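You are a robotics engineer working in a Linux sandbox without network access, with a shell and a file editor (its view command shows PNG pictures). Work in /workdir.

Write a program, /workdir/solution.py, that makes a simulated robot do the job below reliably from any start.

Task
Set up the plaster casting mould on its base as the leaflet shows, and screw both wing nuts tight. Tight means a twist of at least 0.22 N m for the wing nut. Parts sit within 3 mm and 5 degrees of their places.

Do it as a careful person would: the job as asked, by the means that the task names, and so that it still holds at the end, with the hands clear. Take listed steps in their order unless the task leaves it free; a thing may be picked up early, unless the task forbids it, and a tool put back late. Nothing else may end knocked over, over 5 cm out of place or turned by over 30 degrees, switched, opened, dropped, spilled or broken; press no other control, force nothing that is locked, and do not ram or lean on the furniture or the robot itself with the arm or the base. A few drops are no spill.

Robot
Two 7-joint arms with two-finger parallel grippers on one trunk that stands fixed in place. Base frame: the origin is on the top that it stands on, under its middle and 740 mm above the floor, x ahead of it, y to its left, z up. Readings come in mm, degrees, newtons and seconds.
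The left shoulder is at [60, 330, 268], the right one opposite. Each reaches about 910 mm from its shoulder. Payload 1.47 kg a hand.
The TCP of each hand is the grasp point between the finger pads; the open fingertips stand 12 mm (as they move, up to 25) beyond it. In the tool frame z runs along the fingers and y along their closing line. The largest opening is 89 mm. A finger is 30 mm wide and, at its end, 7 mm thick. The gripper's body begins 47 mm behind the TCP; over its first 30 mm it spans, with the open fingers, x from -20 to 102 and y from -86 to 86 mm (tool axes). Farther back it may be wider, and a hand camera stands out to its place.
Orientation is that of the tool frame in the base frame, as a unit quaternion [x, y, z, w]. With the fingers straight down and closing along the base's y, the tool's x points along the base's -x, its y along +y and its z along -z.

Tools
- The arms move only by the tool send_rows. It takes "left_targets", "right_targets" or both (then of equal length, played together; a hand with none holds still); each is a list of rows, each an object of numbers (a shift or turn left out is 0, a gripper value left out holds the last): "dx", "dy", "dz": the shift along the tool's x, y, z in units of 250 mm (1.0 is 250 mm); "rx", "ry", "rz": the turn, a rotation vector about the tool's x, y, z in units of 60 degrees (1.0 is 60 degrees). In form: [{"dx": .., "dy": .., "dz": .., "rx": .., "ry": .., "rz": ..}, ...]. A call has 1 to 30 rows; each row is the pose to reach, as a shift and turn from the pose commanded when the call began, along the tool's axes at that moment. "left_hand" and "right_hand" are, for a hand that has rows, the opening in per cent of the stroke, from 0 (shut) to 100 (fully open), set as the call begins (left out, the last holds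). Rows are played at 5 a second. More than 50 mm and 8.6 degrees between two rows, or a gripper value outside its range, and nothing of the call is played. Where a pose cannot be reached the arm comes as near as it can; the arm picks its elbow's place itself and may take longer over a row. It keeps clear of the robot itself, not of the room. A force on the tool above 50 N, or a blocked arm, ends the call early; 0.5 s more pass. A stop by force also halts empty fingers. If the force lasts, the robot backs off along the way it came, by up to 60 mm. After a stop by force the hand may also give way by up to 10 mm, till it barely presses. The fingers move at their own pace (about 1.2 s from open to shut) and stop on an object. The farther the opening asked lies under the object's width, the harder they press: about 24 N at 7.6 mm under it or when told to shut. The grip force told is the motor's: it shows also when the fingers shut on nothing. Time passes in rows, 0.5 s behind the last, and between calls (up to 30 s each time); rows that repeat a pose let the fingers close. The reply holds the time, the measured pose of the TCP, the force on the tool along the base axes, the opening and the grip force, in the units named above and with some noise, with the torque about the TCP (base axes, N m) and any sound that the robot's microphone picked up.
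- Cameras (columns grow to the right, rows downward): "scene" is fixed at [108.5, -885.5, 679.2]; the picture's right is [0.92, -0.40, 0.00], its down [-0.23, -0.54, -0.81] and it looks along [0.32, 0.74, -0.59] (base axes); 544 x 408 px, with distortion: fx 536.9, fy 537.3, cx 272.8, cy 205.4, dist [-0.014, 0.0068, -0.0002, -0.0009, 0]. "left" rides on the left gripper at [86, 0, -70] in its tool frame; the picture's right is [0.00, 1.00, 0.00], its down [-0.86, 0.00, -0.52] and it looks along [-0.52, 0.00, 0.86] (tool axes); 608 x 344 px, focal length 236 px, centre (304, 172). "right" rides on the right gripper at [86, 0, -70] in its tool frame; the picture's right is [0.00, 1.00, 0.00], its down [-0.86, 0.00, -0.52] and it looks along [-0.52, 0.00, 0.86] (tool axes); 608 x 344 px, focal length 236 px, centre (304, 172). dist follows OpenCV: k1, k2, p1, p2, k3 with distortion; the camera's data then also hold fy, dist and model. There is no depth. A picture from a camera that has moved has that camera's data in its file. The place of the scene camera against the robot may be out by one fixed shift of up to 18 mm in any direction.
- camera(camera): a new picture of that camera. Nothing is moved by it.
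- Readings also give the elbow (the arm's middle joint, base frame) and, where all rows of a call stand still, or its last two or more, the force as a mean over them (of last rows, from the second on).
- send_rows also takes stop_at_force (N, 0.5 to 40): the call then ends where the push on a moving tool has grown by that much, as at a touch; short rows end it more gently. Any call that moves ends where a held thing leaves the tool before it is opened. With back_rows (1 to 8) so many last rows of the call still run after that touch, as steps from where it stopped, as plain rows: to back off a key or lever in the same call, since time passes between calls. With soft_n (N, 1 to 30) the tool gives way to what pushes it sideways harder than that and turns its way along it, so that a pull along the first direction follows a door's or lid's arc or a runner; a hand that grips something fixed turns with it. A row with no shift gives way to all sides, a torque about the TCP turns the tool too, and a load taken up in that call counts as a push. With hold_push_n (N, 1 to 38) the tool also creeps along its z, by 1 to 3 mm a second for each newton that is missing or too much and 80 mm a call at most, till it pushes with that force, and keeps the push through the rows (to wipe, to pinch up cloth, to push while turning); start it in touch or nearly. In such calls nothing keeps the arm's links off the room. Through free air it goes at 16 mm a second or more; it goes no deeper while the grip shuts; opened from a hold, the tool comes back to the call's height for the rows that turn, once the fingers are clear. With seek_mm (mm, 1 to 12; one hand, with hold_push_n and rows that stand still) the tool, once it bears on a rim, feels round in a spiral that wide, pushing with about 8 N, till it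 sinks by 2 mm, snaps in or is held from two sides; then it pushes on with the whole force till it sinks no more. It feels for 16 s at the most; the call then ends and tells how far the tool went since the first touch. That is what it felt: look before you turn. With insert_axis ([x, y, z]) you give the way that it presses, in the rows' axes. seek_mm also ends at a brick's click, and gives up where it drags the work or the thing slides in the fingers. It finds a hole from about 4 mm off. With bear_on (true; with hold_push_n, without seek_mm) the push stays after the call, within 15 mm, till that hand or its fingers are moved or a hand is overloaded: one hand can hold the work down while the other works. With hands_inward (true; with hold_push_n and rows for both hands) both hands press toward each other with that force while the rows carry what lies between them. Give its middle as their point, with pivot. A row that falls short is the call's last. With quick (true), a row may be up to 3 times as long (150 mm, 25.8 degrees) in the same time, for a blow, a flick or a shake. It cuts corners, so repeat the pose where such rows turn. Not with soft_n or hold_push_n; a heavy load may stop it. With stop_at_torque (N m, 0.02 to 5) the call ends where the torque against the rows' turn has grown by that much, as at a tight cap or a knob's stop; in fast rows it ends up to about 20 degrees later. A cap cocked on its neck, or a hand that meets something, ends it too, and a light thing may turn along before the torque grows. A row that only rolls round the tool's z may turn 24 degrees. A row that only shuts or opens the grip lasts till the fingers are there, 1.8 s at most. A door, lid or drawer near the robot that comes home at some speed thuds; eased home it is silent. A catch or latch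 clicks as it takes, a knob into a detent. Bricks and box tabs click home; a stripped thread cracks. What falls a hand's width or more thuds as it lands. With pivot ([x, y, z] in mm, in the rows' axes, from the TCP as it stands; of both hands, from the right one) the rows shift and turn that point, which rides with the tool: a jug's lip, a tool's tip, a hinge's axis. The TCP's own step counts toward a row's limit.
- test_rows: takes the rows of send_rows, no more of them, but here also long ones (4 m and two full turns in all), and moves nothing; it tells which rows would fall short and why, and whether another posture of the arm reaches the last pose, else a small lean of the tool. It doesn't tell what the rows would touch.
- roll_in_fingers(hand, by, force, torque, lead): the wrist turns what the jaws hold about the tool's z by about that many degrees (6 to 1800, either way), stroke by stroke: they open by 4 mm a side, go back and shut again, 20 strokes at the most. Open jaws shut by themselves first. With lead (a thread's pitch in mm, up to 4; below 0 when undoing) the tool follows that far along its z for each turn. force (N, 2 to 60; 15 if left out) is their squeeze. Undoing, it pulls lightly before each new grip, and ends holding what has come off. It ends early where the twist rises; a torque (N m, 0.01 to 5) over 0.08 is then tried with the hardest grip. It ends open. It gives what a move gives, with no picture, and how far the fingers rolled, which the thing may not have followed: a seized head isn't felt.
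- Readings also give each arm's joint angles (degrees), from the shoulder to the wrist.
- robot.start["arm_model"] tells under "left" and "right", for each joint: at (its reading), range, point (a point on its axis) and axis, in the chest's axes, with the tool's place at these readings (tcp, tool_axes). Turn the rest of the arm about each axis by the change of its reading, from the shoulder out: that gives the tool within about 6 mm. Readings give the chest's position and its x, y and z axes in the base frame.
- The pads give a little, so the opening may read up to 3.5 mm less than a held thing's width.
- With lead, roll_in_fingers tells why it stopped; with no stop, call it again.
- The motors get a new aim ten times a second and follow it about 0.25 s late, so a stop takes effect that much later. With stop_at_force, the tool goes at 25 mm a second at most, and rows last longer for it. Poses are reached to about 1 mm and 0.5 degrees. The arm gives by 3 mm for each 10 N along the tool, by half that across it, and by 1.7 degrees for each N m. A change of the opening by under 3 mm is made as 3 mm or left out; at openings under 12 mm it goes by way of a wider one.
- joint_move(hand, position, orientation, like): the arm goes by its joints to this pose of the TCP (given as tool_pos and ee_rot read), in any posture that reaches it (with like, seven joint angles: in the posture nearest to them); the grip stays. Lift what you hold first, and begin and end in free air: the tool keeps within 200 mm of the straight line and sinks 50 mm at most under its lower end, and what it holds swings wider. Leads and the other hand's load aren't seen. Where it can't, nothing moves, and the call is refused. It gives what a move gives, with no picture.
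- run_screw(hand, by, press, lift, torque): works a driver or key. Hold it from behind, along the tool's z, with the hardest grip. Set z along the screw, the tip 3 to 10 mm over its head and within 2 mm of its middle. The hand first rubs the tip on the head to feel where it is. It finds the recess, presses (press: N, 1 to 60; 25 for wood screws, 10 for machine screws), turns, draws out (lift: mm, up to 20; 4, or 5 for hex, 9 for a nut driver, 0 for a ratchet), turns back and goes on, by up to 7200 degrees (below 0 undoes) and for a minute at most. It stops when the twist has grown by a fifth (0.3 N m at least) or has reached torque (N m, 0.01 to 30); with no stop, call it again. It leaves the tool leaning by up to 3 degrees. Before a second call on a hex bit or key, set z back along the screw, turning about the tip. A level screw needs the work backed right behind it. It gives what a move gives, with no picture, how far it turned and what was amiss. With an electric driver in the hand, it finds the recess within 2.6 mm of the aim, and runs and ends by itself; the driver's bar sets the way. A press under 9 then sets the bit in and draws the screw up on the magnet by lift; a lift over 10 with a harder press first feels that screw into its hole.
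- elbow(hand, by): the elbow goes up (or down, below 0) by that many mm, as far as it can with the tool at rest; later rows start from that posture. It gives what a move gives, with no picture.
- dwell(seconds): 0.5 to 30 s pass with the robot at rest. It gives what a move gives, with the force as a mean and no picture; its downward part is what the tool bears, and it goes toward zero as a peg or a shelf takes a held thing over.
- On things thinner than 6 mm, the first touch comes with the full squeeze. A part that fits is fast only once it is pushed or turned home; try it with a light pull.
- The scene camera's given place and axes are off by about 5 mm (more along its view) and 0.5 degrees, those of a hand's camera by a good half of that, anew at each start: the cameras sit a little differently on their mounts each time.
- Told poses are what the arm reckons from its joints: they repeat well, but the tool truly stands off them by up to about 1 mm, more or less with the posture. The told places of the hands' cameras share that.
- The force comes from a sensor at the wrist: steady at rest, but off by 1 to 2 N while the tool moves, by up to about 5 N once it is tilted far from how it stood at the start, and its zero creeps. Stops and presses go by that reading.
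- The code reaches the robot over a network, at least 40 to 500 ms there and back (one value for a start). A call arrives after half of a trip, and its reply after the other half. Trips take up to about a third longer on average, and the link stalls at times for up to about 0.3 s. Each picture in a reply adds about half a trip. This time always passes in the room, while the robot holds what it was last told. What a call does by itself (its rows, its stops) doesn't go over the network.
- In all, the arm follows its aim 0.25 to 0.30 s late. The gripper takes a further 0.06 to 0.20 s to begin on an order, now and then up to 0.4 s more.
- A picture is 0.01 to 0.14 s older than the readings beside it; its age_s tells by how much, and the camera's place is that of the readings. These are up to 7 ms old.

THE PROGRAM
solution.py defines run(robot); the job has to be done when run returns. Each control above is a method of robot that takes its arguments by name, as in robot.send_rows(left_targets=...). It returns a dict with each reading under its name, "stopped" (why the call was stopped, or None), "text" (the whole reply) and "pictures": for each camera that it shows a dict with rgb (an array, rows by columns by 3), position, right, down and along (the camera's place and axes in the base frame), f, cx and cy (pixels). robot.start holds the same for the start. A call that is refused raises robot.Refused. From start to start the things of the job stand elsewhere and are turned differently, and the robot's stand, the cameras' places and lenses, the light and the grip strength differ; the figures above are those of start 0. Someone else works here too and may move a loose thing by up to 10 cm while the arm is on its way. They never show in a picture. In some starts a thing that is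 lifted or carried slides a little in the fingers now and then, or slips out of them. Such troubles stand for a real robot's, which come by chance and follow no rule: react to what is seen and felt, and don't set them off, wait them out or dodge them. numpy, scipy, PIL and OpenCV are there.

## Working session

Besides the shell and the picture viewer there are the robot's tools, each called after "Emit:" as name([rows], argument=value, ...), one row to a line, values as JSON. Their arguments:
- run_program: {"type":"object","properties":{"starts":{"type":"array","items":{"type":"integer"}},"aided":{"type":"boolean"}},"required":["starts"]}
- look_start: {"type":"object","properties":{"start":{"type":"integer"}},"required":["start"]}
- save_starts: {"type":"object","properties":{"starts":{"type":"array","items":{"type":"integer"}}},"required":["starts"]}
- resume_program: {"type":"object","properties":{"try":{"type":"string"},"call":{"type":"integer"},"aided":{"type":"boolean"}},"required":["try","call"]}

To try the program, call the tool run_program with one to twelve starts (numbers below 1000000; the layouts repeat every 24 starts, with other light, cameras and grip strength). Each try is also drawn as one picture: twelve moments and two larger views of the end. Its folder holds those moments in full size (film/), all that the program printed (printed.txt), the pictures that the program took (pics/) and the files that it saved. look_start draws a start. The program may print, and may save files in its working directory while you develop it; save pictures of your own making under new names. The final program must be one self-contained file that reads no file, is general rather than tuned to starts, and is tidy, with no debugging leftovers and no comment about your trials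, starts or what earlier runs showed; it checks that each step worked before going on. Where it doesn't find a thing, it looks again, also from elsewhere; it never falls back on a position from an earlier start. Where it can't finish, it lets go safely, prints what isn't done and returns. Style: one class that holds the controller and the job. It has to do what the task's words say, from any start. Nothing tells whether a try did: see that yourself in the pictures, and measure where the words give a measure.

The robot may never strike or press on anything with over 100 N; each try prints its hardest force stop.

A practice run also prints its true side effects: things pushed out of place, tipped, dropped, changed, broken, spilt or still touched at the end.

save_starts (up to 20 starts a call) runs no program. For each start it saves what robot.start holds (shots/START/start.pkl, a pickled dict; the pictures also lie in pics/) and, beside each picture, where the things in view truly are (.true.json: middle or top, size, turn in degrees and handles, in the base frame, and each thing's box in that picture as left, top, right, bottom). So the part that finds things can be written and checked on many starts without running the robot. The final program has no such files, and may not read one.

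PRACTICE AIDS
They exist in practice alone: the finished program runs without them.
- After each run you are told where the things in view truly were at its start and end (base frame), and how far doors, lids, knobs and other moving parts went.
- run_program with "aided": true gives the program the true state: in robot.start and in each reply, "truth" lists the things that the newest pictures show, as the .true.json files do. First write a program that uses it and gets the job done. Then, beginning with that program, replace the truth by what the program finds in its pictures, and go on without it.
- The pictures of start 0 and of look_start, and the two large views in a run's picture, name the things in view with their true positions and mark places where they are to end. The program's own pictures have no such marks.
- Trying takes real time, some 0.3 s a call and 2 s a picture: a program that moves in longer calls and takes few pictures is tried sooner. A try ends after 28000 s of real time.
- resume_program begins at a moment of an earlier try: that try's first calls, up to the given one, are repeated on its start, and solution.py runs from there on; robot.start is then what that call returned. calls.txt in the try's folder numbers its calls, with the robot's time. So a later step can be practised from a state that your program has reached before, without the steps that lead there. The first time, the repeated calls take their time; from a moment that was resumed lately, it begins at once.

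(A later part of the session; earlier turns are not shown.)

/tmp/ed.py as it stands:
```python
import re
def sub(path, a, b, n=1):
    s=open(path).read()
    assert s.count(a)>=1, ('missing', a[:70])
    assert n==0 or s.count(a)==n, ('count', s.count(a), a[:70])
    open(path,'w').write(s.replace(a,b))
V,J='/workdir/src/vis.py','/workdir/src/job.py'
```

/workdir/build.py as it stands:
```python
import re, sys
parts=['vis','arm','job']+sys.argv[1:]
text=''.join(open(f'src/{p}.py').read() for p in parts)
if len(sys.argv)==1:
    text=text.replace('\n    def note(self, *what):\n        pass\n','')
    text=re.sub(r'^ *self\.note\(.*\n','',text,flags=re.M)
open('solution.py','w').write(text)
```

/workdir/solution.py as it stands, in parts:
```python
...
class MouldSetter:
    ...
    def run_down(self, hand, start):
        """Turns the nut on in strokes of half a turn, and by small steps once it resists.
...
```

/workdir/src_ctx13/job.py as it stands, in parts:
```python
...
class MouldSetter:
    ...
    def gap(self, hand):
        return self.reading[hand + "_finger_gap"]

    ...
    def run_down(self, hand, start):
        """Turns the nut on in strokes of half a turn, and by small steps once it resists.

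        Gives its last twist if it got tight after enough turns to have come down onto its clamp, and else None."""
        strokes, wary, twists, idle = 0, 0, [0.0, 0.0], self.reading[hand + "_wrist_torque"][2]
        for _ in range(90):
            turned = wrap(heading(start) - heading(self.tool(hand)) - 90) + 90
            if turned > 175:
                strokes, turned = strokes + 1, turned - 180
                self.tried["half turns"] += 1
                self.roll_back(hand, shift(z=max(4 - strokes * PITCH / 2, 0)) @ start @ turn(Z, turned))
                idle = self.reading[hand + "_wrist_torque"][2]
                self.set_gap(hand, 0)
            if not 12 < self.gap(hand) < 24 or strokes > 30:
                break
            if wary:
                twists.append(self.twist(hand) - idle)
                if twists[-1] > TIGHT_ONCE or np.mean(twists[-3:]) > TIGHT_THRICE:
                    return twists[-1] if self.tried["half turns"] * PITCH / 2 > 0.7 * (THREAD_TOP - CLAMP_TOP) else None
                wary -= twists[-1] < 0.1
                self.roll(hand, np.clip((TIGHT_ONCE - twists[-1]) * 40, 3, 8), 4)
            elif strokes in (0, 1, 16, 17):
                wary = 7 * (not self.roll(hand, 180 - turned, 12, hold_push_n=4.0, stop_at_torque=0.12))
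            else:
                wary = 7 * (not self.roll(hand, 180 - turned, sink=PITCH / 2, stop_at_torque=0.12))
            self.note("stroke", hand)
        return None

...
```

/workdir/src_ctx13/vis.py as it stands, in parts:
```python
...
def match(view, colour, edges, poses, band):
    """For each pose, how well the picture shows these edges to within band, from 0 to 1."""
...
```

```bash
cd /workdir; awk '/CONFIRM clamp/{c++} c>=2' runs/056_start509/log.txt | cut -c1-250 | head -120
```

```text
#324 CONFIRM clamp [-0.  -0.1  1.7 -0.   0.5  0.6] q0.59 t 698.4
TAKE wing nut right grip [ -0.  17.  10. -90.  -0.   0.] gap 41 cost 4.8 #324
#329    follow [ 376.7 -120.9    8.  -155.8] 0.00 wing nut [0.76 0.76 0.63]
#331    follow [ 376.5 -120.7    8.  -156.2] 0.02 wing nut [0.8  0.79 0.53]
   #336 t=728.0 joint_move ['heard: thud', 'stopped (right hand): the held thing left the tool; the commanded pose is now the measured one']
#337 LOSE wing nut [434.8  42.9 199.7 146.3]
Setback: the wing nut slipped out of the fingers
#351 FIND wing nut [475.1 -87.8  -0.  105. ] tilt0 0.93 [0.93 0.93]
TAKE wing nut right grip [-0.  0. 27.  0. -0.  0.] gap 38 cost 20.3 #351
#356    follow [476.4 -88.   -0.  105.9] 0.00 wing nut [0.67 0.67 0.  ]
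#358    follow [476.4 -87.7   0.  106. ] 0.01 wing nut [0.77 0.73 0.5 ]
#365 held [-1. -1.  0.  0.  0. -1.]
#365    follow [ 235.4 -199.4    0.3   92.1] 0.01 base [0.77 0.77 0.51]
#367 held [ 0.3  0.1  0.   0.   0.  -0.5]
#367    follow [ 235.5 -199.4    0.3   92.1] 0.00 base [0.79 0.79 0.13]
#369 peck short 8.0 [-1.2, 0.3, 0.2]
#370 seek short 7.7 [-4.0, 0.3, 4.6]
   #371 t=818.1 send_rows ['the right tool went since the first touch: [-1.3, 0.1, -7.8]', 'stopped in row 4 (right hand): it sank and bears again, or is held from two sides; the commanded pose is now the measured one']
#371 seek short -0.3 [0.2, 0.3, -0.3]
   #372 t=819.0 send_rows ['right hand out of reach, approached as far as the arm can: row 1 (row 1: joint 4 at its end (1 is at the shoulder); short by 0.0 mm and 11.0 degrees)']
#372 stroke [ 239.  -311.3  105.6   90.5] [0.4, 0.4, -0.4] [-0.1, 0.01, -0.02] 15.3
#376 twist [-0.02 -0.02 -0.02 -0.02]
#377 stroke [ 238.6 -312.   105.8   82.7] [-2.5, -2.8, 0.9] [-0.05, 0.01, 0.03] 15.3
#381 twist [0.02 0.01 0.02 0.01]
#382 stroke [ 238.8 -311.8  105.8   74.5] [0.0, -0.4, -0.1] [-0.08, 0.0, 0.04] 15.3
#386 twist [0.02 0.02 0.03 0.02]
#387 stroke [ 239.  -311.9  105.8   66.3] [0.3, 0.3, -0.5] [-0.09, -0.02, 0.03] 15.3
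#391 twist [0.01 0.01 0.01 0.01]
#392 stroke [ 239.  -311.9  105.7   58.7] [0.3, 0.4, -0.2] [-0.09, 0.0, 0.04] 15.3
#396 twist [0.03 0.03 0.02 0.03]
#397 stroke [ 238.8 -311.8  105.7   50.6] [0.5, -0.2, -0.3] [-0.07, 0.0, 0.04] 15.3
#401 twist [0.03 0.03 0.03 0.03]
#402 stroke [ 238.9 -311.8  105.7   42.5] [-0.1, 0.2, -0.4] [-0.08, -0.01, 0.05] 15.3
#406 twist [0.03 0.02 0.02 0.02]
#407 stroke [ 238.9 -312.   105.7   34.8] [0.3, 0.2, -0.5] [-0.05, 0.0, 0.05] 15.3
#408 stroke [ 238.8 -311.8  105.3  -89.9] [-1.2, -0.3, 2.5] [-0.15, 0.13, 0.04] 15.3
   #410 t=867.0 send_rows ["right hand out of reach, approached as far as the arm can: row 4 (row 4: the arm would meet the robot's body; short by 0.0 mm and 16.0 degrees)"]
#413 stroke [ 239.2 -310.8  102.6  -89.7] [0.2, 6.0, 2.4] [-0.01, -0.18, 0.05] 15.3
#418 stroke [ 238.2 -312.2  103.6  -90. ] [0.1, 0.8, -0.3] [-0.18, -0.02, 0.01] 15.3
#423 stroke [ 238.2 -312.2  102.6  -89.8] [-0.2, -0.5, -0.1] [-0.04, 0.03, 0.04] 15.3
#428 stroke [ 238.  -312.9  101.7  -89.8] [0.8, -3.5, -0.5] [-0.24, -0.13, 0.04] 15.3
#433 stroke [ 238.  -312.4  101.4  -90.2] [-0.1, 0.4, -0.5] [0.03, 0.04, 0.04] 15.3
#438 stroke [ 237.9 -313.   101.1  -89.8] [-1.2, 0.2, -0.4] [-0.04, -0.04, 0.04] 15.3
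#443 stroke [ 238.5 -312.4   99.4  -89.8] [-1.1, 0.7, -0.6] [-0.02, -0.02, 0.01] 15.3
#448 stroke [ 238.6 -312.6   99.3  -89.7] [-3.7, -2.0, 0.9] [-0.01, -0.08, 0.04] 15.3
#453 stroke [ 238.9 -312.6   99.3  -89.8] [-0.1, -3.1, -0.3] [-0.09, -0.08, 0.04] 15.3
#458 stroke [ 238.7 -312.3   99.1  -89.8] [-0.3, 0.8, -0.5] [-0.09, 0.02, 0.0] 15.3
#463 stroke [ 238.8 -313.1   99.9  -89.8] [0.9, -3.4, -0.6] [-0.23, -0.11, 0.08] 15.3
#468 stroke [ 238.6 -312.1   99.7   71.6] [-0.6, 0.2, -0.8] [-0.06, -0.07, -0.08] 16.0
#472 twist [0.02 0.06 0.02 0.  ]
#473 stroke [ 238.7 -312.1   99.7   64.1] [-0.2, 0.6, -0.6] [-0.05, -0.02, 0.07] 16.0
#477 twist [-0.03 -0.03  0.04  0.01]
#478 stroke [ 238.6 -312.2   99.7   56.1] [0.0, 0.5, -0.6] [-0.04, 0.01, 0.03] 15.6
#482 twist [-0.08 -0.02 -0.03 -0.08]
#483 stroke [ 238.6 -312.2   99.6   49. ] [-0.7, -0.2, -0.2] [0.08, -0.08, 0.46] 15.6
#487 twist [0.36 0.21 0.23 0.22]
#488 stroke [ 238.5 -312.2   99.6   44.7] [-0.2, 0.5, -0.9] [-0.08, 0.0, 0.72] 15.6
#492 twist [0.55 0.29 0.32 0.17]
#493 stroke [ 238.4 -312.2   99.6   41.8] [-0.3, 0.4, -0.8] [-0.32, 0.07, 0.77] 15.6
#497 twist [0.49 0.32 0.45 0.27]
A wing nut is tight, at 0.36 N m.
#500    follow [ 234.6 -199.7    0.3   92.1] -0.02 base [0.76 0.76 0.53]
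TAKE wing nut right grip [ -0.  17.  10.   0. 127. 127.] gap 41 cost 5.3 #500
#505    follow [477.5 -53.8   7.8  32.8] 0.41 wing nut [0.79 0.62 0.57]
TAKE wing nut right grip [ -0.  16.  16. -69.  69.  70.] gap 49 cost 6.6 #505
#509    follow [477.7 -53.4   7.9  31.1] -0.01 wing nut [0.77 0.76 0.7 ]
#511    follow [477.8 -53.5   7.9  31.7] 0.03 wing nut [0.76 0.75 0.6 ]
#518 held [-0.4  0.  -0.   0.  -0.  -1.1]
#520 held [ 0.  -0.1 -0.  -0.  -0.  -1. ]
TAKE wing nut right grip [-0.  0. 27.  0. -0.  0.] gap 38 cost 5.5 #524
#528    follow [233.9  10.4   0.  -74.9] 0.17 wing nut [0.71 0.67 0.48]
TAKE wing nut right grip [-0.  0. 27.  0. -0.  0.] gap 38 cost 6.4 #528
#531    follow [233.7  10.3   0.  -71.1] 0.00 wing nut [0.71 0.71 0.5 ]
#533 FIND wing nut [233.3  10.3   0.  -71. ] tilt0 0.61 [0.61 0.38]
#533    follow [233.5  10.3   0.  -70.4] -0.02 wing nut [0.61 0.61 0.38]
#540 held [-0.4  1.1 -0.   0.  -0.  -0. ]
#540    follow [ 235.3 -199.5    0.3   91.7] -0.00 base [0.83 0.83 0.23]
#542 held [-0.4  1.3  0.   0.   0.   1.1]
#542    follow [ 235.2 -199.8    0.3   91.7] -0.01 base [0.79 0.79 0.79]
#544 peck short 7.5 [0.1, 0.2, -1.2]
#545 seek short 0.1 [0.4, -0.5, 3.1]
#546 stroke [231.1 -88.5 104.2 -27.3] [2.5, -2.8, 3.0] [-0.17, 0.0, 0.05] 15.6
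#551 stroke [232.5 -87.8 102.2 -27.7] [-1.8, -4.7, 3.4] [-0.06, 0.0, 0.05] 15.3
#556 stroke [232.5 -87.  101.5 -27.5] [0.4, 0.4, -1.2] [-0.08, 0.06, -0.02] 15.3
#561 stroke [232.7 -87.  102.1 -27.7] [1.2, -2.5, -0.2] [-0.13, 0.02, 0.05] 15.3
#566 stroke [232.9 -87.  100.9 -27.8] [1.5, -2.5, -0.6] [-0.09, 0.02, 0.05] 15.3
#571 stroke [233.  -87.1 100.7 -27.8] [2.0, -2.6, -0.2] [-0.07, -0.01, 0.05] 15.3
#576 stroke [233.  -87.1  99.8 -28. ] [1.7, -2.9, -0.8] [-0.04, -0.02, 0.05] 15.3
#581 stroke [233.  -87.1  99.8 -27.7] [2.4, -2.5, -0.8] [-0.06, 0.05, 0.05] 15.3
#586 stroke [232.6 -87.   99.2 -27.5] [-0.9, -0.4, -0.5] [-0.02, -0.11, 0.03] 15.3
#591 stroke [232.5 -86.9  98.9 -27.4] [1.0, 1.1, -1.2] [-0.11, 0.14, 0.03] 15.3
#596 stroke [232.6 -86.9  99.  -27.5] [0.6, 0.6, -1.2] [-0.04, 0.14, -0.02] 15.3
#601 stroke [232.4 -86.8  99.4 -24.7] [0.2, 0.0, -1.3] [0.02, 0.0, -0.08] 15.3
#609 twist [0.03 0.03 0.02 0.02]
#610 stroke [232.2 -86.6  99.7 147.8] [-0.4, -0.8, -0.1] [-0.05, -0.02, 0.2] 15.3
#614 twist [0.11 0.09 0.08 0.06]
#615 stroke [232.2 -86.5  99.7 140.1] [-0.1, 0.5, -0.9] [-0.05, 0.02, 0.26] 15.3
#619 twist [0.11 0.15 0.16 0.11]
#620 stroke [232.2 -86.4  99.7 131.8] [0.5, 0.5, -1.3] [-0.04, 0.04, 0.22] 15.6
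#624 twist [0.11 0.12 0.06 0.13]
#625 stroke [232.1 -86.   99.5 123.8] [-1.3, 2.9, -1.1] [-0.01, 0.07, 0.14] 16.0
#629 twist [0.11 0.07 0.05 0.06]
#630 stroke [232.3 -86.2  99.5 115.7] [0.7, 0.8, -1.1] [-0.06, 0.14, 0.07] 16.0
#634 twist [-0.02 -0.01  0.01 -0.01]
#635 stroke [232.5 -86.3  99.4 107.4] [0.1, -0.3, -0.6] [-0.02, 0.06, 0.02] 15.6
#639 twist [-0.05 -0.02 -0.07 -0.06]
#640 stroke [232.4 -86.1  99.4 100.2] [-0.1, -0.5, -0.6] [-0.04, -0.07, 0.29] 15.3
#644 twist [0.22 0.12 0.13 0.13]
#645 stroke [232.5 -86.1  99.4  92.4] [0.9, 0.2, -1.2] [-0.03, 0.02, 0.44] 15.3
#649 twist [0.17 0.24 0.25 0.24]
#650 stroke [232.6 -86.2  99.4  86.8] [0.3, -0.5, -0.3] [-0.12, -0.15, 0.5] 15.3
#654 twist [0.3  0.26 0.29 0.19]
#655 stroke [232.6 -86.2  99.4  82.3] [0.8, 0.0, -1.3] [-0.2, -0.01, 0.45] 15.6
#659 twist [0.29 0.32 0.3  0.29]
#660 stroke [232.9 -86.4  99.5  79.6] [-0.1, 0.0, -1.3] [0.18, -0.05, 0.67] 15.6
#664 twist [0.53 0.38 0.38 0.29]
A wing nut is tight, at 0.38 N m.
#667    follow [ 236.3 -198.8    0.3   91.6] 0.04 base [0.77 0.77 0.42]
#681 FIND base [ 235.7 -198.6    0.2   91.3] tilt0 0.78 [0.78 0.31]
#681 INSPECT [0.89 0.86 0.79 0.9  0.8  0.76 0.78 0.82 0.84]
```

```bash
cd /workdir; awk '/CONFIRM clamp/{c++} c>=2' runs/056_start511/log.txt | cut -c1-250 | head -50; grep -n Setback runs/056_start509/log.txt
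```

```text
#259 CONFIRM clamp [-0.6 -0.7  1.2  0.1  0.1  0.8] q0.60 t 555.9
TAKE wing nut right grip [  0.  16.  16. -69.  69.  69.] gap 43 cost 10.9 #259
#264    follow [ 378.5  -50.     8.2 -123.9] -0.00 wing nut [0.73 0.73 0.67]
#266    follow [ 378.6  -49.7    8.2 -123.9] 0.01 wing nut [0.67 0.63 0.62]
#273 held [-0.2  0.1 -0.   0.  -0.   1. ]
#275 held [-0.  -0.  -0.1  0.  -0.  -0. ]
TAKE wing nut left grip [-0.  0. 27.  0. -0.  0.] gap 38 cost 10.8 #279
#284    follow [ 359.    31.8    0.  -136.4] 0.23 wing nut [0.72 0.72 0.47]
#286    follow [ 359.2   32.3    0.  -135.1] -0.03 wing nut [0.68 0.66 0.42]
   REFUSED joint_move it found no way there; nothing moved
   REFUSED joint_move it found no way there; nothing moved
Setback: the wing nut can't be brought to its place
   REFUSED joint_move it found no way there; nothing moved
   REFUSED joint_move it found no way there; nothing moved
#314 FIND base [ 237.3 -169.7    0.6   93.2] tilt0 0.79 [0.79 0.29]
#314 INSPECT [0.78 0.81 0.86 0.74 0.74 0.69 0.76 0.85 0.85]
TAKE wing nut left grip [  0.  -0.  27.   0.  -0. 180.] gap 38 cost 11.7 #314
#319    follow [ 359.    32.6    0.  -134.6] 0.00 wing nut [0.71 0.71 0.42]
#321    follow [ 359.2   32.5    0.  -134.2] -0.01 wing nut [0.78 0.78 0.39]
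   REFUSED joint_move it found no way there; nothing moved
   REFUSED joint_move it found no way there; nothing moved
Setback: the wing nut can't be brought to its place
   REFUSED joint_move it found no way there; nothing moved
   REFUSED joint_move it found no way there; nothing moved
#348 FIND base [ 237.3 -169.6    0.6   93.3] tilt0 0.77 [0.77 0.31]
#348 INSPECT [0.79 0.79 0.87 0.76 0.74 0.7  0.76 0.84 0.86]
TAKE wing nut right grip [-0.  0. 27.  0. -0.  0.] gap 38 cost 14.2 #348
#352    follow [ 359.6   33.1    0.  -134.7] 0.00 wing nut [0.68 0.68 0.47]
#354    follow [ 359.7   33.1    0.  -135.2] 0.01 wing nut [0.66 0.66 0.44]
#361 held [-0.4  0.2 -0.  -0.  -0.  -0.8]
#361    follow [ 237.2 -169.6    0.6   93.2] 0.00 base [0.78 0.78 0.32]
#363 held [-0.  -0.3 -0.  -0.  -0.   0.9]
#363    follow [ 237.3 -169.6    0.6   93.2] -0.03 base [0.76 0.76 0.42]
#365 peck short -0.1 [-0.2, -0.3, 0.1]
#366 stroke [ 243.1 -281.6  105.   -26.3] [-3.7, 2.7, 3.0] [0.07, -0.01, 0.04] 16.0
#371 stroke [ 243.6 -281.5  102.3  -26.7] [-3.9, 1.8, 3.4] [0.1, 0.0, 0.03] 16.0
#376 stroke [ 243.5 -281.3  102.4  -27.1] [-3.2, 2.1, 0.8] [0.08, -0.06, 0.03] 16.0
#381 stroke [ 244.  -281.4  101.9  -27. ] [-3.1, 2.3, 0.8] [0.08, -0.07, 0.03] 16.0
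#386 stroke [ 244.  -281.4  101.6  -27.1] [-1.2, -0.4, 0.1] [-0.03, -0.08, 0.02] 16.0
#391 stroke [ 243.7 -281.1  100.7  -27.1] [-3.3, 2.1, 0.3] [0.05, -0.01, 0.03] 16.0
#396 stroke [ 243.9 -281.4  100.7  -27.1] [-3.2, 2.7, 0.6] [-0.01, -0.05, 0.04] 16.0
#401 stroke [ 243.5 -281.2  100.3  -27.4] [-3.0, 2.7, 0.5] [0.23, -0.02, 0.03] 15.2
#406 stroke [ 243.4 -281.7   99.5  -27.1] [-1.8, 2.1, 0.2] [0.25, 0.04, 0.01] 15.2
#411 stroke [ 243.6 -281.3  100.   -27. ] [-2.5, 2.9, 0.0] [0.12, -0.05, 0.03] 15.2
#416 stroke [ 243.7 -281.3   99.9  -27.2] [-2.7, 2.9, 0.0] [0.08, -0.05, 0.03] 15.2
#421 stroke [ 243.5 -281.1   99.7  -27. ] [-2.6, 2.9, 0.5] [0.15, 0.01, 0.02] 15.2
#426 stroke [ 243.9 -282.   100.1  123.4] [-1.1, -0.1, 0.1] [0.06, -0.08, -0.13] 16.0
#430 twist [-0.07 -0.08 -0.01 -0.01]
#431 stroke [ 243.8 -281.8  100.   115.6] [-0.7, 0.3, 0.2] [0.02, -0.08, 0.01] 15.7
#435 twist [-0.13 -0.03 -0.11 -0.12]
31:Setback: the pink mould slipped out of the fingers
101:Setback: the end board slipped out of the fingers
165:Setback: the wing nut slipped out of the fingers
```

```bash
cd /workdir; python - <<'EOF'
exec(open('/tmp/ed.py').read())
sub(J,'''        strokes, wary, twists, idle = 0, 0, [0.0, 0.0], self.reading[hand + "_wrist_torque"][2]
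''','''        strokes, wary, twists, progress = 0, 0, [0.0, 0.0], [-np.inf] * 5
        idle = self.reading[hand + "_wrist_torque"][2]
''')
sub(J,'''            if not 12 < self.gap(hand) < 24 or strokes > 30:
                break
''','''            progress.append(180 * strokes + turned)
            if not 12 < self.gap(hand) < 24 or strokes > 30 or progress[-1] < progress[-6] + 3:
                break
''')
EOF
python - <<'EOF'
import glob,re,numpy as np
worst=[]
for f in glob.glob('/workdir/runs/0[3-5]*/log.txt'):
    H=[]
    for l in open(f):
        m=re.match(r'#\d+ stroke \[([^\]]*)\]',l)
        if m: H.append(float(m.group(1).split()[3]))
        elif l.startswith(('TAKE','A wing','Setback')) and H:
            d=[(a-b+180)%360-180 for a,b in zip(H,H[1:])]
            small=[x for x in d if 0.6<abs(x)<12]
            if small: worst.append((min(small),f))
            H=[]
print(len(worst),sorted(worst)[:5])
EOF
grep -h "stroke" runs/04[2-7]*/log.txt | wc -l
```

```text
66 [(-2.8000000000000114, '/workdir/runs/056_start509/log.txt'), (-1.1999999999999886, '/workdir/runs/047_start253/log.txt'), (-0.8000000000000114, '/workdir/runs/033_start111/log.txt'), (0.6000000000000227, '/workdir/runs/031_start126/log.txt'), (0.6000000000000227, '/workdir/runs/044_start180/log.txt')]
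1111
```

```bash
cd /workdir; python build.py; awk 'length>130' solution.py; grep -n "note" solution.py; python -c "import solution"; md5sum solution.py; cp solution.py final_057.py; diff final_054.py final_057.py
```

```text
5d845908b9452e3817702ccf3a7eee0f  solution.py
1559c1559,1560
<         strokes, wary, twists, idle = 0, 0, [0.0, 0.0], self.reading[hand + "_wrist_torque"][2]
---
>         strokes, wary, twists, progress = 0, 0, [0.0, 0.0], [-np.inf] * 5
>         idle = self.reading[hand + "_wrist_torque"][2]
1568c1569,1570
<             if not 12 < self.gap(hand) < 24 or strokes > 30:
---
>             progress.append(180 * strokes + turned)
>             if not 12 < self.gap(hand) < 24 or strokes > 30 or progress[-1] < progress[-6] + 3:
```

Emit:
run_program(starts=[512,513,514,515,516,517,518,519,520,521,522,523])

```text
start 512: the program ran to its end; ended at 1168 s after 531 calls; force stops 0; side effects: none; picture: runs/057_start512/film.png
truly, at the start (base frame, mm): mould base middle [273.0, -283.0, 44.0], turned -91.0 degrees; pink bead mould middle [469.0, -56.0, 10.0], turned 107.0 degrees; blue dentil mould middle [224.0, -21.0, 10.0], turned -25.0 degrees; long board middle [417.0, -265.0, 31.0], turned -90.0 degrees; long board middle [457.0, -265.0, 31.0], turned -90.0 degrees; long board middle [497.0, -265.0, 31.0], turned -90.0 degrees; end board middle [280.0, -454.0, 28.0], turned 0.0 degrees; clamp block middle [265.0, -554.0, 27.0], turned -23.0 degrees; end board middle [280.0, -496.0, 28.0], turned 0.0 degrees; clamp block middle [481.0, -499.0, 27.0], turned -140.0 degrees; wing nut middle [298.0, 69.0, 8.0], turned -43.0 degrees; wing nut middle [357.0, 63.0, 8.0], turned -129.0 degrees; mould leaflet middle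 [624.0, -265.0, 133.0], turned -90.0 degrees; dimmer knob middle [320.0, 140.0, 7.0], turned -90.0 degrees; dimmer knob middle [260.0, 140.0, 7.0], turned -90.0 degrees; dimmer knob middle [320.0, 194.0, 7.0], turned -90.0 degrees
truly, at the end (base frame, mm): mould base middle [273.0, -282.0, 44.0], turned -91.0 degrees; pink bead mould middle [244.0, -282.0, 28.0], turned -91.0 degrees; blue dentil mould middle [302.0, -283.0, 28.0], turned -91.0 degrees; long board middle [215.0, -281.0, 38.0], turned -91.0 degrees; long board middle [331.0, -283.0, 38.0], turned -91.0 degrees; long board middle [273.0, -282.0, 38.0], turned -91.0 degrees; end board middle [275.0, -211.0, 40.0], turned -1.0 degrees; clamp block middle [271.0, -379.0, 45.0], turned 89.0 degrees; end board middle [272.0, -353.0, 40.0], turned -1.0 degrees; clamp block middle [275.0, -186.0, 45.0], turned -92.0 degrees; wing nut middle [275.0, -170.0, 82.0], turned 106.0 degrees; wing nut middle [270.0, -394.0, 82.0], turned 164.0 degrees; grid frame middle [363.0, 394.0, 4.0], turned -90.0 degrees; cover plate middle [447.0, 387.0, 10.0], turned -90.0 degrees; dimmer module middle [359.0, 602.0, 22.0], turned -90.0 degrees; dimmer knob middle [320.0, 194.0, 7.0], turned -90.0 degrees
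A wing nut is tight, at 0.35 N m.
A wing nut is tight, at 0.33 N m.
The mould is set up and both wing nuts are tight.

start 513: the program ran to its end; ended at 1201 s after 552 calls; force stops 0; side effects: none; picture: runs/057_start513/film.png
truly, at the start (base frame, mm): mould base middle [219.0, -106.0, 44.0], turned 163.0 degrees; pink bead mould middle [249.0, 72.0, 10.0], turned 8.0 degrees; blue dentil mould middle [187.0, 220.0, 10.0], turned 89.0 degrees; long board middle [417.0, -115.0, 31.0], turned -90.0 degrees; long board middle [457.0, -115.0, 31.0], turned -90.0 degrees; long board middle [497.0, -115.0, 31.0], turned -90.0 degrees; end board middle [280.0, -304.0, 28.0], turned 0.0 degrees; clamp block middle [431.0, -298.0, 27.0], turned -32.0 degrees; end board middle [280.0, -346.0, 28.0], turned 0.0 degrees; clamp block middle [412.0, -388.0, 27.0], turned 159.0 degrees; wing nut middle [427.0, 30.0, 8.0], turned 93.0 degrees; wing nut middle [464.0, 143.0, 8.0], turned -134.0 degrees; mould leaflet middle [618.0, -92.0, 133.0], turned -88.0 degrees
truly, at the end (base frame, mm): mould base middle [217.0, -105.0, 44.0], turned 162.0 degrees; pink bead mould middle [208.0, -132.0, 28.0], turned 162.0 degrees; blue dentil mould middle [225.0, -77.0, 28.0], turned 162.0 degrees; long board middle [216.0, -104.0, 38.0], turned 162.0 degrees; long board middle [199.0, -159.0, 38.0], turned -18.0 degrees; long board middle [234.0, -49.0, 38.0], turned -18.0 degrees; end board middle [284.0, -126.0, 40.0], turned 72.0 degrees; clamp block middle [309.0, -134.0, 45.0], turned 162.0 degrees; end board middle [149.0, -82.0, 40.0], turned 72.0 degrees; clamp block middle [125.0, -74.0, 45.0], turned -18.0 degrees; wing nut middle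 [110.0, -70.0, 82.0], turned 158.0 degrees; wing nut middle [323.0, -139.0, 82.0], turned -124.0 degrees; dimmer knob middle [320.0, 344.0, 7.0], turned -90.0 degrees; dimmer knob middle [260.0, 344.0, 7.0], turned -90.0 degrees; dimmer knob middle [320.0, 290.0, 7.0], turned -90.0 degrees; dimmer knob middle [260.0, 290.0, 7.0], turned -90.0 degrees
A wing nut is tight, at 0.35 N m.
A wing nut is tight, at 0.37 N m.
The mould is set up and both wing nuts are tight.

start 514: the program ran to its end; ended at 1207 s after 535 calls; force stops 0; side effects: none; picture: runs/057_start514/film.png
truly, at the start (base frame, mm): mould base middle [272.0, -316.0, 44.0], turned -87.0 degrees; pink bead mould middle [360.0, -91.0, 10.0], turned 174.0 degrees; blue dentil mould middle [208.0, -39.0, 10.0], turned -171.0 degrees; long board middle [417.0, -315.0, 31.0], turned -90.0 degrees; long board middle [457.0, -315.0, 31.0], turned -90.0 degrees; long board middle [497.0, -315.0, 31.0], turned -90.0 degrees; end board middle [280.0, -504.0, 28.0], turned 0.0 degrees; clamp block middle [472.0, -588.0, 27.0], turned 24.0 degrees; end board middle [280.0, -546.0, 28.0], turned 0.0 degrees; clamp block middle [417.0, -518.0, 27.0], turned 165.0 degrees; wing nut middle [374.0, 44.0, 8.0], turned 119.0 degrees; wing nut middle [276.0, 38.0, 8.0], turned -122.0 degrees; dimmer knob middle [320.0, 90.0, 7.0], turned -90.0 degrees; dimmer knob middle [260.0, 90.0, 7.0], turned -90.0 degrees; dimmer knob middle [320.0, 144.0, 7.0], turned -90.0 degrees; dimmer knob middle [260.0, 144.0, 7.0], turned -90.0 degrees
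truly, at the end (base frame, mm): mould base middle [272.0, -315.0, 44.0], turned -88.0 degrees; pink bead mould middle [243.0, -315.0, 28.0], turned -88.0 degrees; blue dentil mould middle [301.0, -314.0, 28.0], turned -88.0 degrees; long board middle [330.0, -312.0, 38.0], turned -88.0 degrees; long board middle [214.0, -317.0, 38.0], turned -88.0 degrees; long board middle [272.0, -314.0, 38.0], turned 92.0 degrees; end board middle [270.0, -244.0, 40.0], turned 2.0 degrees; clamp block middle [275.0, -411.0, 45.0], turned 93.0 degrees; end board middle [275.0, -384.0, 40.0], turned 2.0 degrees; clamp block middle [268.0, -218.0, 45.0], turned -88.0 degrees; wing nut middle [268.0, -203.0, 82.0], turned 51.0 degrees; wing nut middle [276.0, -427.0, 82.0], turned 40.0 degrees; grid frame middle [363.0, 344.0, 4.0], turned -90.0 degrees; switch leaflet middle [624.0, 340.0, 133.0], turned -90.0 degrees; dimmer knob middle [320.0, 144.0, 7.0], turned -90.0 degrees; dimmer knob middle [320.0, 90.0, 7.0], turned -90.0 degrees
A wing nut is tight, at 0.41 N m.
A wing nut is tight, at 0.27 N m.
The mould is set up and both wing nuts are tight.

start 515: the program ran to its end; ended at 1058 s after 558 calls; force stops 0; side effects: none; picture: runs/057_start515/film.png
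truly, at the start (base frame, mm): mould base middle [218.0, -80.0, 44.0], turned -10.0 degrees; pink bead mould middle [334.0, 84.0, 10.0], turned -5.0 degrees; blue dentil mould middle [239.0, 193.0, 10.0], turned 142.0 degrees; long board middle [417.0, -115.0, 31.0], turned -90.0 degrees; long board middle [457.0, -115.0, 31.0], turned -90.0 degrees; long board middle [497.0, -115.0, 31.0], turned -90.0 degrees; end board middle [280.0, -304.0, 28.0], turned 0.0 degrees; clamp block middle [422.0, -325.0, 27.0], turned -157.0 degrees; end board middle [280.0, -346.0, 28.0], turned 0.0 degrees; clamp block middle [389.0, -394.0, 27.0], turned 48.0 degrees; wing nut middle [380.0, 185.0, 8.0], turned -90.0 degrees; wing nut middle [458.0, 90.0, 8.0], turned -11.0 degrees; mould leaflet middle [620.0, -95.0, 133.0], turned -90.0 degrees
truly, at the end (base frame, mm): mould base middle [219.0, -80.0, 44.0], turned -11.0 degrees; pink bead mould middle [213.0, -109.0, 28.0], turned -11.0 degrees; blue dentil mould middle [224.0, -51.0, 28.0], turned -11.0 degrees; long board middle [208.0, -137.0, 38.0], turned 169.0 degrees; long board middle [230.0, -23.0, 38.0], turned -11.0 degrees; long board middle [219.0, -80.0, 38.0], turned -11.0 degrees; end board middle [288.0, -94.0, 40.0], turned -101.0 degrees; clamp block middle [124.0, -62.0, 45.0], turned -11.0 degrees; end board middle [150.0, -66.0, 40.0], turned 79.0 degrees; clamp block middle [314.0, -98.0, 45.0], turned 169.0 degrees; wing nut middle [329.0, -101.0, 82.0], turned -114.0 degrees; wing nut middle [109.0, -59.0, 82.0], turned 3.0 degrees; switch leaflet middle [624.0, 540.0, 133.0], turned -90.0 degrees
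A wing nut is tight, at 0.35 N m.
A wing nut is tight, at 0.36 N m.
The mould is set up and both wing nuts are tight.

start 516: the program ran to its end; ended at 1085 s after 562 calls; force stops 0; side effects: none; picture: runs/057_start516/film.png
truly, at the start (base frame, mm): mould base middle [238.0, -119.0, 44.0], turned -95.0 degrees; pink bead mould middle [278.0, 67.0, 10.0], turned -2.0 degrees; blue dentil mould middle [225.0, 188.0, 10.0], turned 167.0 degrees; long board middle [417.0, -115.0, 31.0], turned -90.0 degrees; long board middle [457.0, -115.0, 31.0], turned -90.0 degrees; long board middle [497.0, -115.0, 31.0], turned -90.0 degrees; end board middle [280.0, -304.0, 28.0], turned 0.0 degrees; clamp block middle [379.0, -397.0, 27.0], turned 124.0 degrees; end board middle [280.0, -346.0, 28.0], turned 0.0 degrees; clamp block middle [452.0, -249.0, 27.0], turned 163.0 degrees; wing nut middle [484.0, 117.0, 8.0], turned 160.0 degrees; wing nut middle [419.0, 33.0, 8.0], turned 124.0 degrees; mould leaflet middle [624.0, -115.0, 133.0], turned -90.0 degrees
truly, at the end (base frame, mm): mould base middle [239.0, -118.0, 44.0], turned -95.0 degrees; pink bead mould middle [211.0, -116.0, 28.0], turned 85.0 degrees; blue dentil mould middle [269.0, -121.0, 28.0], turned 85.0 degrees; long board middle [182.0, -112.0, 38.0], turned -95.0 degrees; long board middle [297.0, -123.0, 38.0], turned -95.0 degrees; long board middle [240.0, -118.0, 38.0], turned -95.0 degrees; end board middle [233.0, -189.0, 40.0], turned -5.0 degrees; clamp block middle [231.0, -214.0, 45.0], turned 85.0 degrees; end board middle [247.0, -47.0, 40.0], turned -5.0 degrees; clamp block middle [249.0, -22.0, 45.0], turned -96.0 degrees; wing nut middle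 [249.0, -7.0, 82.0], turned 133.0 degrees; wing nut middle [229.0, -230.0, 82.0], turned 103.0 degrees; dimmer knob middle [320.0, 344.0, 7.0], turned -90.0 degrees; dimmer knob middle [260.0, 344.0, 7.0], turned -90.0 degrees; dimmer knob middle [320.0, 290.0, 7.0], turned -90.0 degrees; dimmer knob middle [260.0, 290.0, 7.0], turned -90.0 degrees
A wing nut is tight, at 0.30 N m.
A wing nut is tight, at 0.29 N m.
The mould is set up and both wing nuts are tight.

start 517: the program ran to its end; ended at 1023 s after 516 calls; force stops 0; side effects: none; picture: runs/057_start517/film.png
truly, at the start (base frame, mm): mould base middle [257.0, -169.0, 44.0], turned 109.0 degrees; pink bead mould middle [265.0, 27.0, 10.0], turned 0.0 degrees; blue dentil mould middle [141.0, 140.0, 10.0], turned 108.0 degrees; long board middle [417.0, -165.0, 31.0], turned -90.0 degrees; long board middle [457.0, -165.0, 31.0], turned -90.0 degrees; long board middle [497.0, -165.0, 31.0], turned -90.0 degrees; end board middle [280.0, -354.0, 28.0], turned 0.0 degrees; clamp block middle [438.0, -305.0, 27.0], turned 170.0 degrees; end board middle [280.0, -396.0, 28.0], turned 0.0 degrees; clamp block middle [406.0, -436.0, 27.0], turned -166.0 degrees; wing nut middle [426.0, 82.0, 8.0], turned 21.0 degrees; wing nut middle [455.0, 196.0, 8.0], turned 13.0 degrees; mould leaflet middle [622.0, -164.0, 133.0], turned -89.0 degrees
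truly, at the end (base frame, mm): mould base middle [257.0, -179.0, 44.0], turned 109.0 degrees; pink bead mould middle [229.0, -188.0, 28.0], turned -70.0 degrees; blue dentil mould middle [284.0, -169.0, 28.0], turned 109.0 degrees; long board middle [257.0, -179.0, 38.0], turned -71.0 degrees; long board middle [312.0, -160.0, 38.0], turned 109.0 degrees; long board middle [202.0, -199.0, 38.0], turned 109.0 degrees; end board middle [234.0, -113.0, 40.0], turned 19.0 degrees; clamp block middle [288.0, -270.0, 45.0], turned 110.0 degrees; end board middle [280.0, -246.0, 40.0], turned 19.0 degrees; clamp block middle [225.0, -87.0, 45.0], turned -71.0 degrees; wing nut middle [219.0, -73.0, 82.0], turned 65.0 degrees; wing nut middle [294.0, -284.0, 82.0], turned 127.0 degrees; dimmer knob middle [320.0, 294.0, 7.0], turned -90.0 degrees; dimmer knob middle [260.0, 294.0, 7.0], turned -90.0 degrees; grid frame middle [363.0, 494.0, 4.0], turned -90.0 degrees; cover plate middle [447.0, 487.0, 10.0], turned -90.0 degrees
A wing nut is tight, at 0.33 N m.
A wing nut is tight, at 0.38 N m.
The mould is set up and both wing nuts are tight.

start 518: the program ran to its end; ended at 1268 s after 614 calls; force stops 0; side effects: none; picture: runs/057_start518/film.png
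truly, at the start (base frame, mm): mould base middle [294.0, -255.0, 44.0], turned -92.0 degrees; pink bead mould middle [278.0, -50.0, 10.0], turned 6.0 degrees; blue dentil mould middle [163.0, 82.0, 10.0], turned -170.0 degrees; long board middle [417.0, -265.0, 31.0], turned -90.0 degrees; long board middle [457.0, -265.0, 31.0], turned -90.0 degrees; long board middle [497.0, -265.0, 31.0], turned -90.0 degrees; end board middle [280.0, -454.0, 28.0], turned 0.0 degrees; clamp block middle [411.0, -453.0, 27.0], turned 21.0 degrees; end board middle [280.0, -496.0, 28.0], turned 0.0 degrees; clamp block middle [471.0, -523.0, 27.0], turned -129.0 degrees; wing nut middle [411.0, -47.0, 8.0], turned 162.0 degrees; mould leaflet middle [624.0, -265.0, 133.0], turned -90.0 degrees; dimmer knob middle [320.0, 140.0, 7.0], turned -90.0 degrees; dimmer knob middle [320.0, 194.0, 7.0], turned -90.0 degrees
truly, at the end (base frame, mm): mould base middle [293.0, -256.0, 44.0], turned -92.0 degrees; pink bead mould middle [264.0, -255.0, 28.0], turned 88.0 degrees; blue dentil mould middle [322.0, -258.0, 28.0], turned -92.0 degrees; long board middle [294.0, -256.0, 38.0], turned -92.0 degrees; long board middle [352.0, -259.0, 38.0], turned 88.0 degrees; long board middle [236.0, -254.0, 38.0], turned 88.0 degrees; end board middle [297.0, -186.0, 40.0], turned -3.0 degrees; clamp block middle [290.0, -353.0, 45.0], turned 87.0 degrees; end board middle [291.0, -327.0, 40.0], turned 177.0 degrees; clamp block middle [298.0, -159.0, 45.0], turned -92.0 degrees; wing nut middle [298.0, -144.0, 82.0], turned -135.0 degrees; wing nut middle [289.0, -368.0, 82.0], turned -136.0 degrees; dimmer module middle [225.0, 602.0, 22.0], turned -90.0 degrees; switch leaflet middle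 [624.0, 390.0, 133.0], turned -90.0 degrees; dimmer module middle [292.0, 658.0, 22.0], turned -90.0 degrees; dimmer module middle [225.0, 658.0, 22.0], turned -90.0 degrees
A wing nut is tight, at 0.30 N m.
Setback: no grip on the wing nut is within reach
Setback: no grip on the wing nut is within reach
Setback: the wing nut is not where it was
A wing nut is tight, at 0.43 N m.
The mould is set up and both wing nuts are tight.

start 519: the program ran to its end; ended at 1300 s after 564 calls; force stops 0; side effects: none; picture: runs/057_start519/film.png
truly, at the start (base frame, mm): mould base middle [222.0, -137.0, 44.0], turned -177.0 degrees; pink bead mould middle [350.0, 104.0, 10.0], turned 6.0 degrees; blue dentil mould middle [55.0, 107.0, 10.0], turned -163.0 degrees; long board middle [417.0, -115.0, 31.0], turned -90.0 degrees; long board middle [457.0, -115.0, 31.0], turned -90.0 degrees; long board middle [497.0, -115.0, 31.0], turned -90.0 degrees; end board middle [280.0, -304.0, 28.0], turned 0.0 degrees; clamp block middle [338.0, -397.0, 27.0], turned -145.0 degrees; end board middle [280.0, -346.0, 28.0], turned 0.0 degrees; clamp block middle [434.0, -386.0, 27.0], turned 167.0 degrees; wing nut middle [490.0, 21.0, 8.0], turned 106.0 degrees; wing nut middle [384.0, 33.0, 8.0], turned 41.0 degrees; mould leaflet middle [623.0, -108.0, 133.0], turned -91.0 degrees
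truly, at the end (base frame, mm): mould base middle [223.0, -137.0, 44.0], turned -177.0 degrees; pink bead mould middle [222.0, -108.0, 28.0], turned -177.0 degrees; blue dentil mould middle [225.0, -166.0, 28.0], turned -177.0 degrees; long board middle [223.0, -137.0, 38.0], turned 3.0 degrees; long board middle [226.0, -195.0, 38.0], turned 3.0 degrees; long board middle [220.0, -79.0, 38.0], turned 3.0 degrees; end board middle [153.0, -141.0, 40.0], turned 93.0 degrees; clamp block middle [319.0, -131.0, 45.0], turned -176.0 degrees; end board middle [294.0, -133.0, 40.0], turned -87.0 degrees; clamp block middle [127.0, -142.0, 45.0], turned 3.0 degrees; wing nut middle [335.0, -130.0, 82.0], turned 139.0 degrees; wing nut middle [111.0, -144.0, 82.0], turned -41.0 degrees; cover plate middle [447.0, 537.0, 10.0], turned -90.0 degrees; switch leaflet middle [624.0, 540.0, 133.0], turned -90.0 degrees
Setback: the long board slipped out of the fingers
A wing nut is tight, at 0.30 N m.
A wing nut is tight, at 0.28 N m.
The mould is set up and both wing nuts are tight.

start 520: the program ran to its end; ended at 1209 s after 571 calls; force stops 0; side effects: none; picture: runs/057_start520/film.png
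truly, at the start (base frame, mm): mould base middle [226.0, -114.0, 44.0], turned 179.0 degrees; pink bead mould middle [415.0, 201.0, 10.0], turned -155.0 degrees; blue dentil mould middle [256.0, 152.0, 10.0], turned 7.0 degrees; long board middle [417.0, -115.0, 31.0], turned -90.0 degrees; long board middle [457.0, -115.0, 31.0], turned -90.0 degrees; long board middle [497.0, -115.0, 31.0], turned -90.0 degrees; end board middle [280.0, -304.0, 28.0], turned 0.0 degrees; clamp block middle [457.0, -256.0, 27.0], turned 143.0 degrees; end board middle [280.0, -346.0, 28.0], turned 0.0 degrees; clamp block middle [448.0, -410.0, 27.0], turned 17.0 degrees; wing nut middle [447.0, 22.0, 8.0], turned -158.0 degrees; mould leaflet middle [624.0, -115.0, 133.0], turned -90.0 degrees
truly, at the end (base frame, mm): mould base middle [225.0, -115.0, 44.0], turned 179.0 degrees; pink bead mould middle [224.0, -144.0, 28.0], turned -1.0 degrees; blue dentil mould middle [224.0, -85.0, 28.0], turned -1.0 degrees; long board middle [226.0, -56.0, 38.0], turned -1.0 degrees; long board middle [224.0, -172.0, 38.0], turned -1.0 degrees; long board middle [225.0, -114.0, 38.0], turned -1.0 degrees; end board middle [154.0, -113.0, 40.0], turned 89.0 degrees; clamp block middle [128.0, -113.0, 45.0], turned -1.0 degrees; end board middle [296.0, -115.0, 40.0], turned 89.0 degrees; clamp block middle [321.0, -116.0, 45.0], turned 179.0 degrees; wing nut middle [113.0, -113.0, 82.0], turned 74.0 degrees; wing nut middle [337.0, -116.0, 82.0], turned -47.0 degrees; dimmer knob middle [320.0, 344.0, 7.0], turned -90.0 degrees; dimmer knob middle [260.0, 344.0, 7.0], turned -90.0 degrees; dimmer knob middle [320.0, 290.0, 7.0], turned -90.0 degrees; dimmer knob middle [260.0, 290.0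, 7.0], turned -90.0 degrees
A wing nut is tight, at 0.35 N m.
A wing nut is tight, at 0.42 N m.
The mould is set up and both wing nuts are tight.

start 521: the program ran to its end; ended at 1196 s after 595 calls; force stops 0; side effects: none; picture: runs/057_start521/film.png
truly, at the start (base frame, mm): mould base middle [269.0, -321.0, 44.0], turned -94.0 degrees; pink bead mould middle [307.0, -116.0, 10.0], turned 2.0 degrees; blue dentil mould middle [221.0, -6.0, 10.0], turned 124.0 degrees; long board middle [417.0, -315.0, 31.0], turned -90.0 degrees; long board middle [457.0, -315.0, 31.0], turned -90.0 degrees; long board middle [497.0, -315.0, 31.0], turned -90.0 degrees; end board middle [280.0, -504.0, 28.0], turned 0.0 degrees; clamp block middle [435.0, -457.0, 27.0], turned 161.0 degrees; end board middle [280.0, -546.0, 28.0], turned 0.0 degrees; clamp block middle [412.0, -528.0, 27.0], turned -157.0 degrees; wing nut middle [413.0, -77.0, 8.0], turned 41.0 degrees; wing nut middle [409.0, -154.0, 8.0], turned 7.0 degrees; mould leaflet middle [624.0, -315.0, 133.0], turned -90.0 degrees; dimmer knob middle [320.0, 90.0, 7.0], turned -90.0 degrees; dimmer knob middle [260.0, 90.0, 7.0], turned -90.0 degrees; dimmer knob middle [320.0, 144.0, 7.0], turned -90.0 degrees
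truly, at the end (base frame, mm): mould base middle [269.0, -329.0, 44.0], turned -95.0 degrees; pink bead mould middle [241.0, -326.0, 28.0], turned 85.0 degrees; blue dentil mould middle [298.0, -331.0, 28.0], turned -95.0 degrees; long board middle [327.0, -334.0, 38.0], turned -95.0 degrees; long board middle [212.0, -324.0, 38.0], turned 85.0 degrees; long board middle [270.0, -329.0, 38.0], turned 85.0 degrees; end board middle [276.0, -258.0, 40.0], turned -5.0 degrees; clamp block middle [278.0, -233.0, 45.0], turned -95.0 degrees; end board middle [264.0, -400.0, 40.0], turned 175.0 degrees; clamp block middle [262.0, -425.0, 45.0], turned 85.0 degrees; wing nut middle [278.0, -217.0, 82.0], turned 41.0 degrees; wing nut middle [260.0, -441.0, 82.0], turned -146.0 degrees; grid frame middle [363.0, 344.0, 4.0], turned -90.0 degrees; cover plate middle [447.0, 337.0, 10.0], turned -90.0 degrees; dimmer module middle [359.0, 552.0, 22.0], turned -90.0 degrees; red switch middle [426.0, 552.0, 19.0], turned -90.0 degrees
Setback: the end board slipped out of the fingers
A wing nut is tight, at 0.29 N m.
A wing nut is tight, at 0.35 N m.
The mould is set up and both wing nuts are tight.

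start 522: the program ran to its end; ended at 1144 s after 542 calls; force stops 0; side effects: none; picture: runs/057_start522/film.png
truly, at the start (base frame, mm): mould base middle [208.0, -114.0, 44.0], turned 6.0 degrees; pink bead mould middle [158.0, 39.0, 10.0], turned -7.0 degrees; blue dentil mould middle [99.0, 151.0, 10.0], turned -89.0 degrees; long board middle [417.0, -115.0, 31.0], turned -90.0 degrees; long board middle [457.0, -115.0, 31.0], turned -90.0 degrees; long board middle [497.0, -115.0, 31.0], turned -90.0 degrees; end board middle [280.0, -304.0, 28.0], turned 0.0 degrees; clamp block middle [408.0, -290.0, 27.0], turned -83.0 degrees; end board middle [280.0, -346.0, 28.0], turned 0.0 degrees; clamp block middle [483.0, -278.0, 27.0], turned 63.0 degrees; wing nut middle [302.0, 209.0, 8.0], turned 40.0 degrees; wing nut middle [378.0, 229.0, 8.0], turned -77.0 degrees; mould leaflet middle [624.0, -115.0, 133.0], turned -90.0 degrees
truly, at the end (base frame, mm): mould base middle [209.0, -117.0, 44.0], turned 7.0 degrees; pink bead mould middle [205.0, -87.0, 28.0], turned 7.0 degrees; blue dentil mould middle [212.0, -145.0, 28.0], turned -173.0 degrees; long board middle [216.0, -174.0, 38.0], turned -173.0 degrees; long board middle [202.0, -58.0, 38.0], turned 7.0 degrees; long board middle [209.0, -116.0, 38.0], turned -173.0 degrees; end board middle [139.0, -124.0, 40.0], turned 97.0 degrees; end board middle [280.0, -107.0, 40.0], turned 97.0 degrees; clamp block middle [113.0, -127.0, 45.0], turned 7.0 degrees; wing nut middle [97.0, -130.0, 82.0], turned 144.0 degrees; dimmer knob middle [320.0, 344.0, 7.0], turned -90.0 degrees; dimmer knob middle [260.0, 344.0, 7.0], turned -90.0 degrees; dimmer knob middle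 [320.0, 290.0, 7.0], turned -90.0 degrees; dimmer knob middle [260.0, 290.0, 7.0], turned -90.0 degrees; grid frame middle [363.0, 544.0, 4.0], turned -90.0 degrees; cover plate middle [447.0, 537.0, 10.0], turned -90.0 degrees
A wing nut is tight, at 0.23 N m.
A wing nut is tight, at 0.38 N m.
The mould is set up and both wing nuts are tight.

start 523: the program ran to its end; ended at 1102 s after 523 calls; force stops 0; side effects: none; picture: runs/057_start523/film.png
truly, at the start (base frame, mm): mould base middle [247.0, -122.0, 44.0], turned -75.0 degrees; pink bead mould middle [293.0, 113.0, 10.0], turned -17.0 degrees; long board middle [417.0, -115.0, 31.0], turned -90.0 degrees; long board middle [457.0, -115.0, 31.0], turned -90.0 degrees; long board middle [497.0, -115.0, 31.0], turned -90.0 degrees; end board middle [280.0, -304.0, 28.0], turned 0.0 degrees; clamp block middle [295.0, -393.0, 27.0], turned -12.0 degrees; end board middle [280.0, -346.0, 28.0], turned 0.0 degrees; clamp block middle [411.0, -367.0, 27.0], turned -151.0 degrees; wing nut middle [418.0, 257.0, 8.0], turned 169.0 degrees; wing nut middle [484.0, 121.0, 8.0], turned 16.0 degrees; mould leaflet middle [624.0, -115.0, 133.0], turned -90.0 degrees
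truly, at the end (base frame, mm): mould base middle [248.0, -120.0, 44.0], turned -76.0 degrees; pink bead mould middle [219.0, -127.0, 28.0], turned -76.0 degrees; blue dentil mould middle [276.0, -113.0, 28.0], turned 104.0 degrees; long board middle [191.0, -134.0, 38.0], turned -76.0 degrees; long board middle [304.0, -106.0, 38.0], turned -76.0 degrees; long board middle [248.0, -120.0, 38.0], turned -76.0 degrees; end board middle [265.0, -188.0, 40.0], turned 14.0 degrees; clamp block middle [224.0, -26.0, 45.0], turned -75.0 degrees; end board middle [231.0, -52.0, 40.0], turned -166.0 degrees; clamp block middle [271.0, -213.0, 45.0], turned 104.0 degrees; wing nut middle [220.0, -12.0, 82.0], turned 123.0 degrees; wing nut middle [275.0, -229.0, 82.0], turned -124.0 degrees; dimmer knob middle [320.0, 344.0, 7.0], turned -90.0 degrees; dimmer knob middle [260.0, 344.0, 7.0], turned -90.0 degrees; dimmer knob middle [320.0, 290.0, 7.0], turned -90.0 degrees; dimmer knob middle [260.0, 290.0, 7.0], turned -90.0 degrees
A wing nut is tight, at 0.39 N m.
A wing nut is tight, at 0.33 N m.
The mould is set up and both wing nuts are tight.
```

```bash
cd /workdir; grep -c dwell runs/057_start522/calls.txt; awk '{print $1,$2,$4}' runs/057_start522/calls.txt | awk '{ if ($3!=p) {if(p)print s" x"c; s=$0; c=0; p=$3}; c++} END{print s" x"c}' | awk '$1>270 && $1<430' | tr '\n' ';' | cut -c1-1500
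```

```text
48
272 613.4 test_rows x1;273 613.6 camera x1;274 619.7 send_rows x1;275 619.9 camera x1;276 622.4 send_rows x5;281 639.0 joint_move x1;282 639.2 test_rows x1;283 639.4 camera x1;284 647.4 send_rows x1;285 647.6 camera x1;286 650.0 send_rows x4;290 663.1 joint_move x1;291 663.3 test_rows x1;292 663.5 camera x1;293 669.3 send_rows x1;294 669.5 camera x1;295 673.0 send_rows x65;360 811.8 dwell x4;364 816.5 send_rows x1;365 818.2 dwell x4;369 823.0 send_rows x1;370 824.7 dwell x4;374 829.4 send_rows x1;375 831.1 dwell x4;379 835.6 send_rows x1;380 837.3 dwell x4;384 841.8 send_rows x1;385 843.5 dwell x4;389 848.7 send_rows x2;391 850.0 camera x1;392 856.5 send_rows x2;394 860.7 joint_move x1;395 860.9 test_rows x1;396 861.1 camera x1;397 869.7 send_rows x1;398 869.9 camera x1;399 872.5 send_rows x4;403 881.5 joint_move x1;404 881.7 test_rows x1;405 881.9 camera x1;406 887.9 send_rows x1;407 888.1 camera x1;408 890.6 send_rows x5;413 907.0 joint_move x1;414 907.2 test_rows x1;415 907.4 camera x1;416 910.6 joint_move x1;417 910.8 test_rows x1;418 911.0 camera x1;419 918.5 send_rows x1;420 918.8 camera x1;421 921.1 send_rows x4;425 934.5 joint_move x1;426 934.7 test_rows x1;427 934.9 camera x1;428 940.5 send_rows x1;429 940.7 camera x1;
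```

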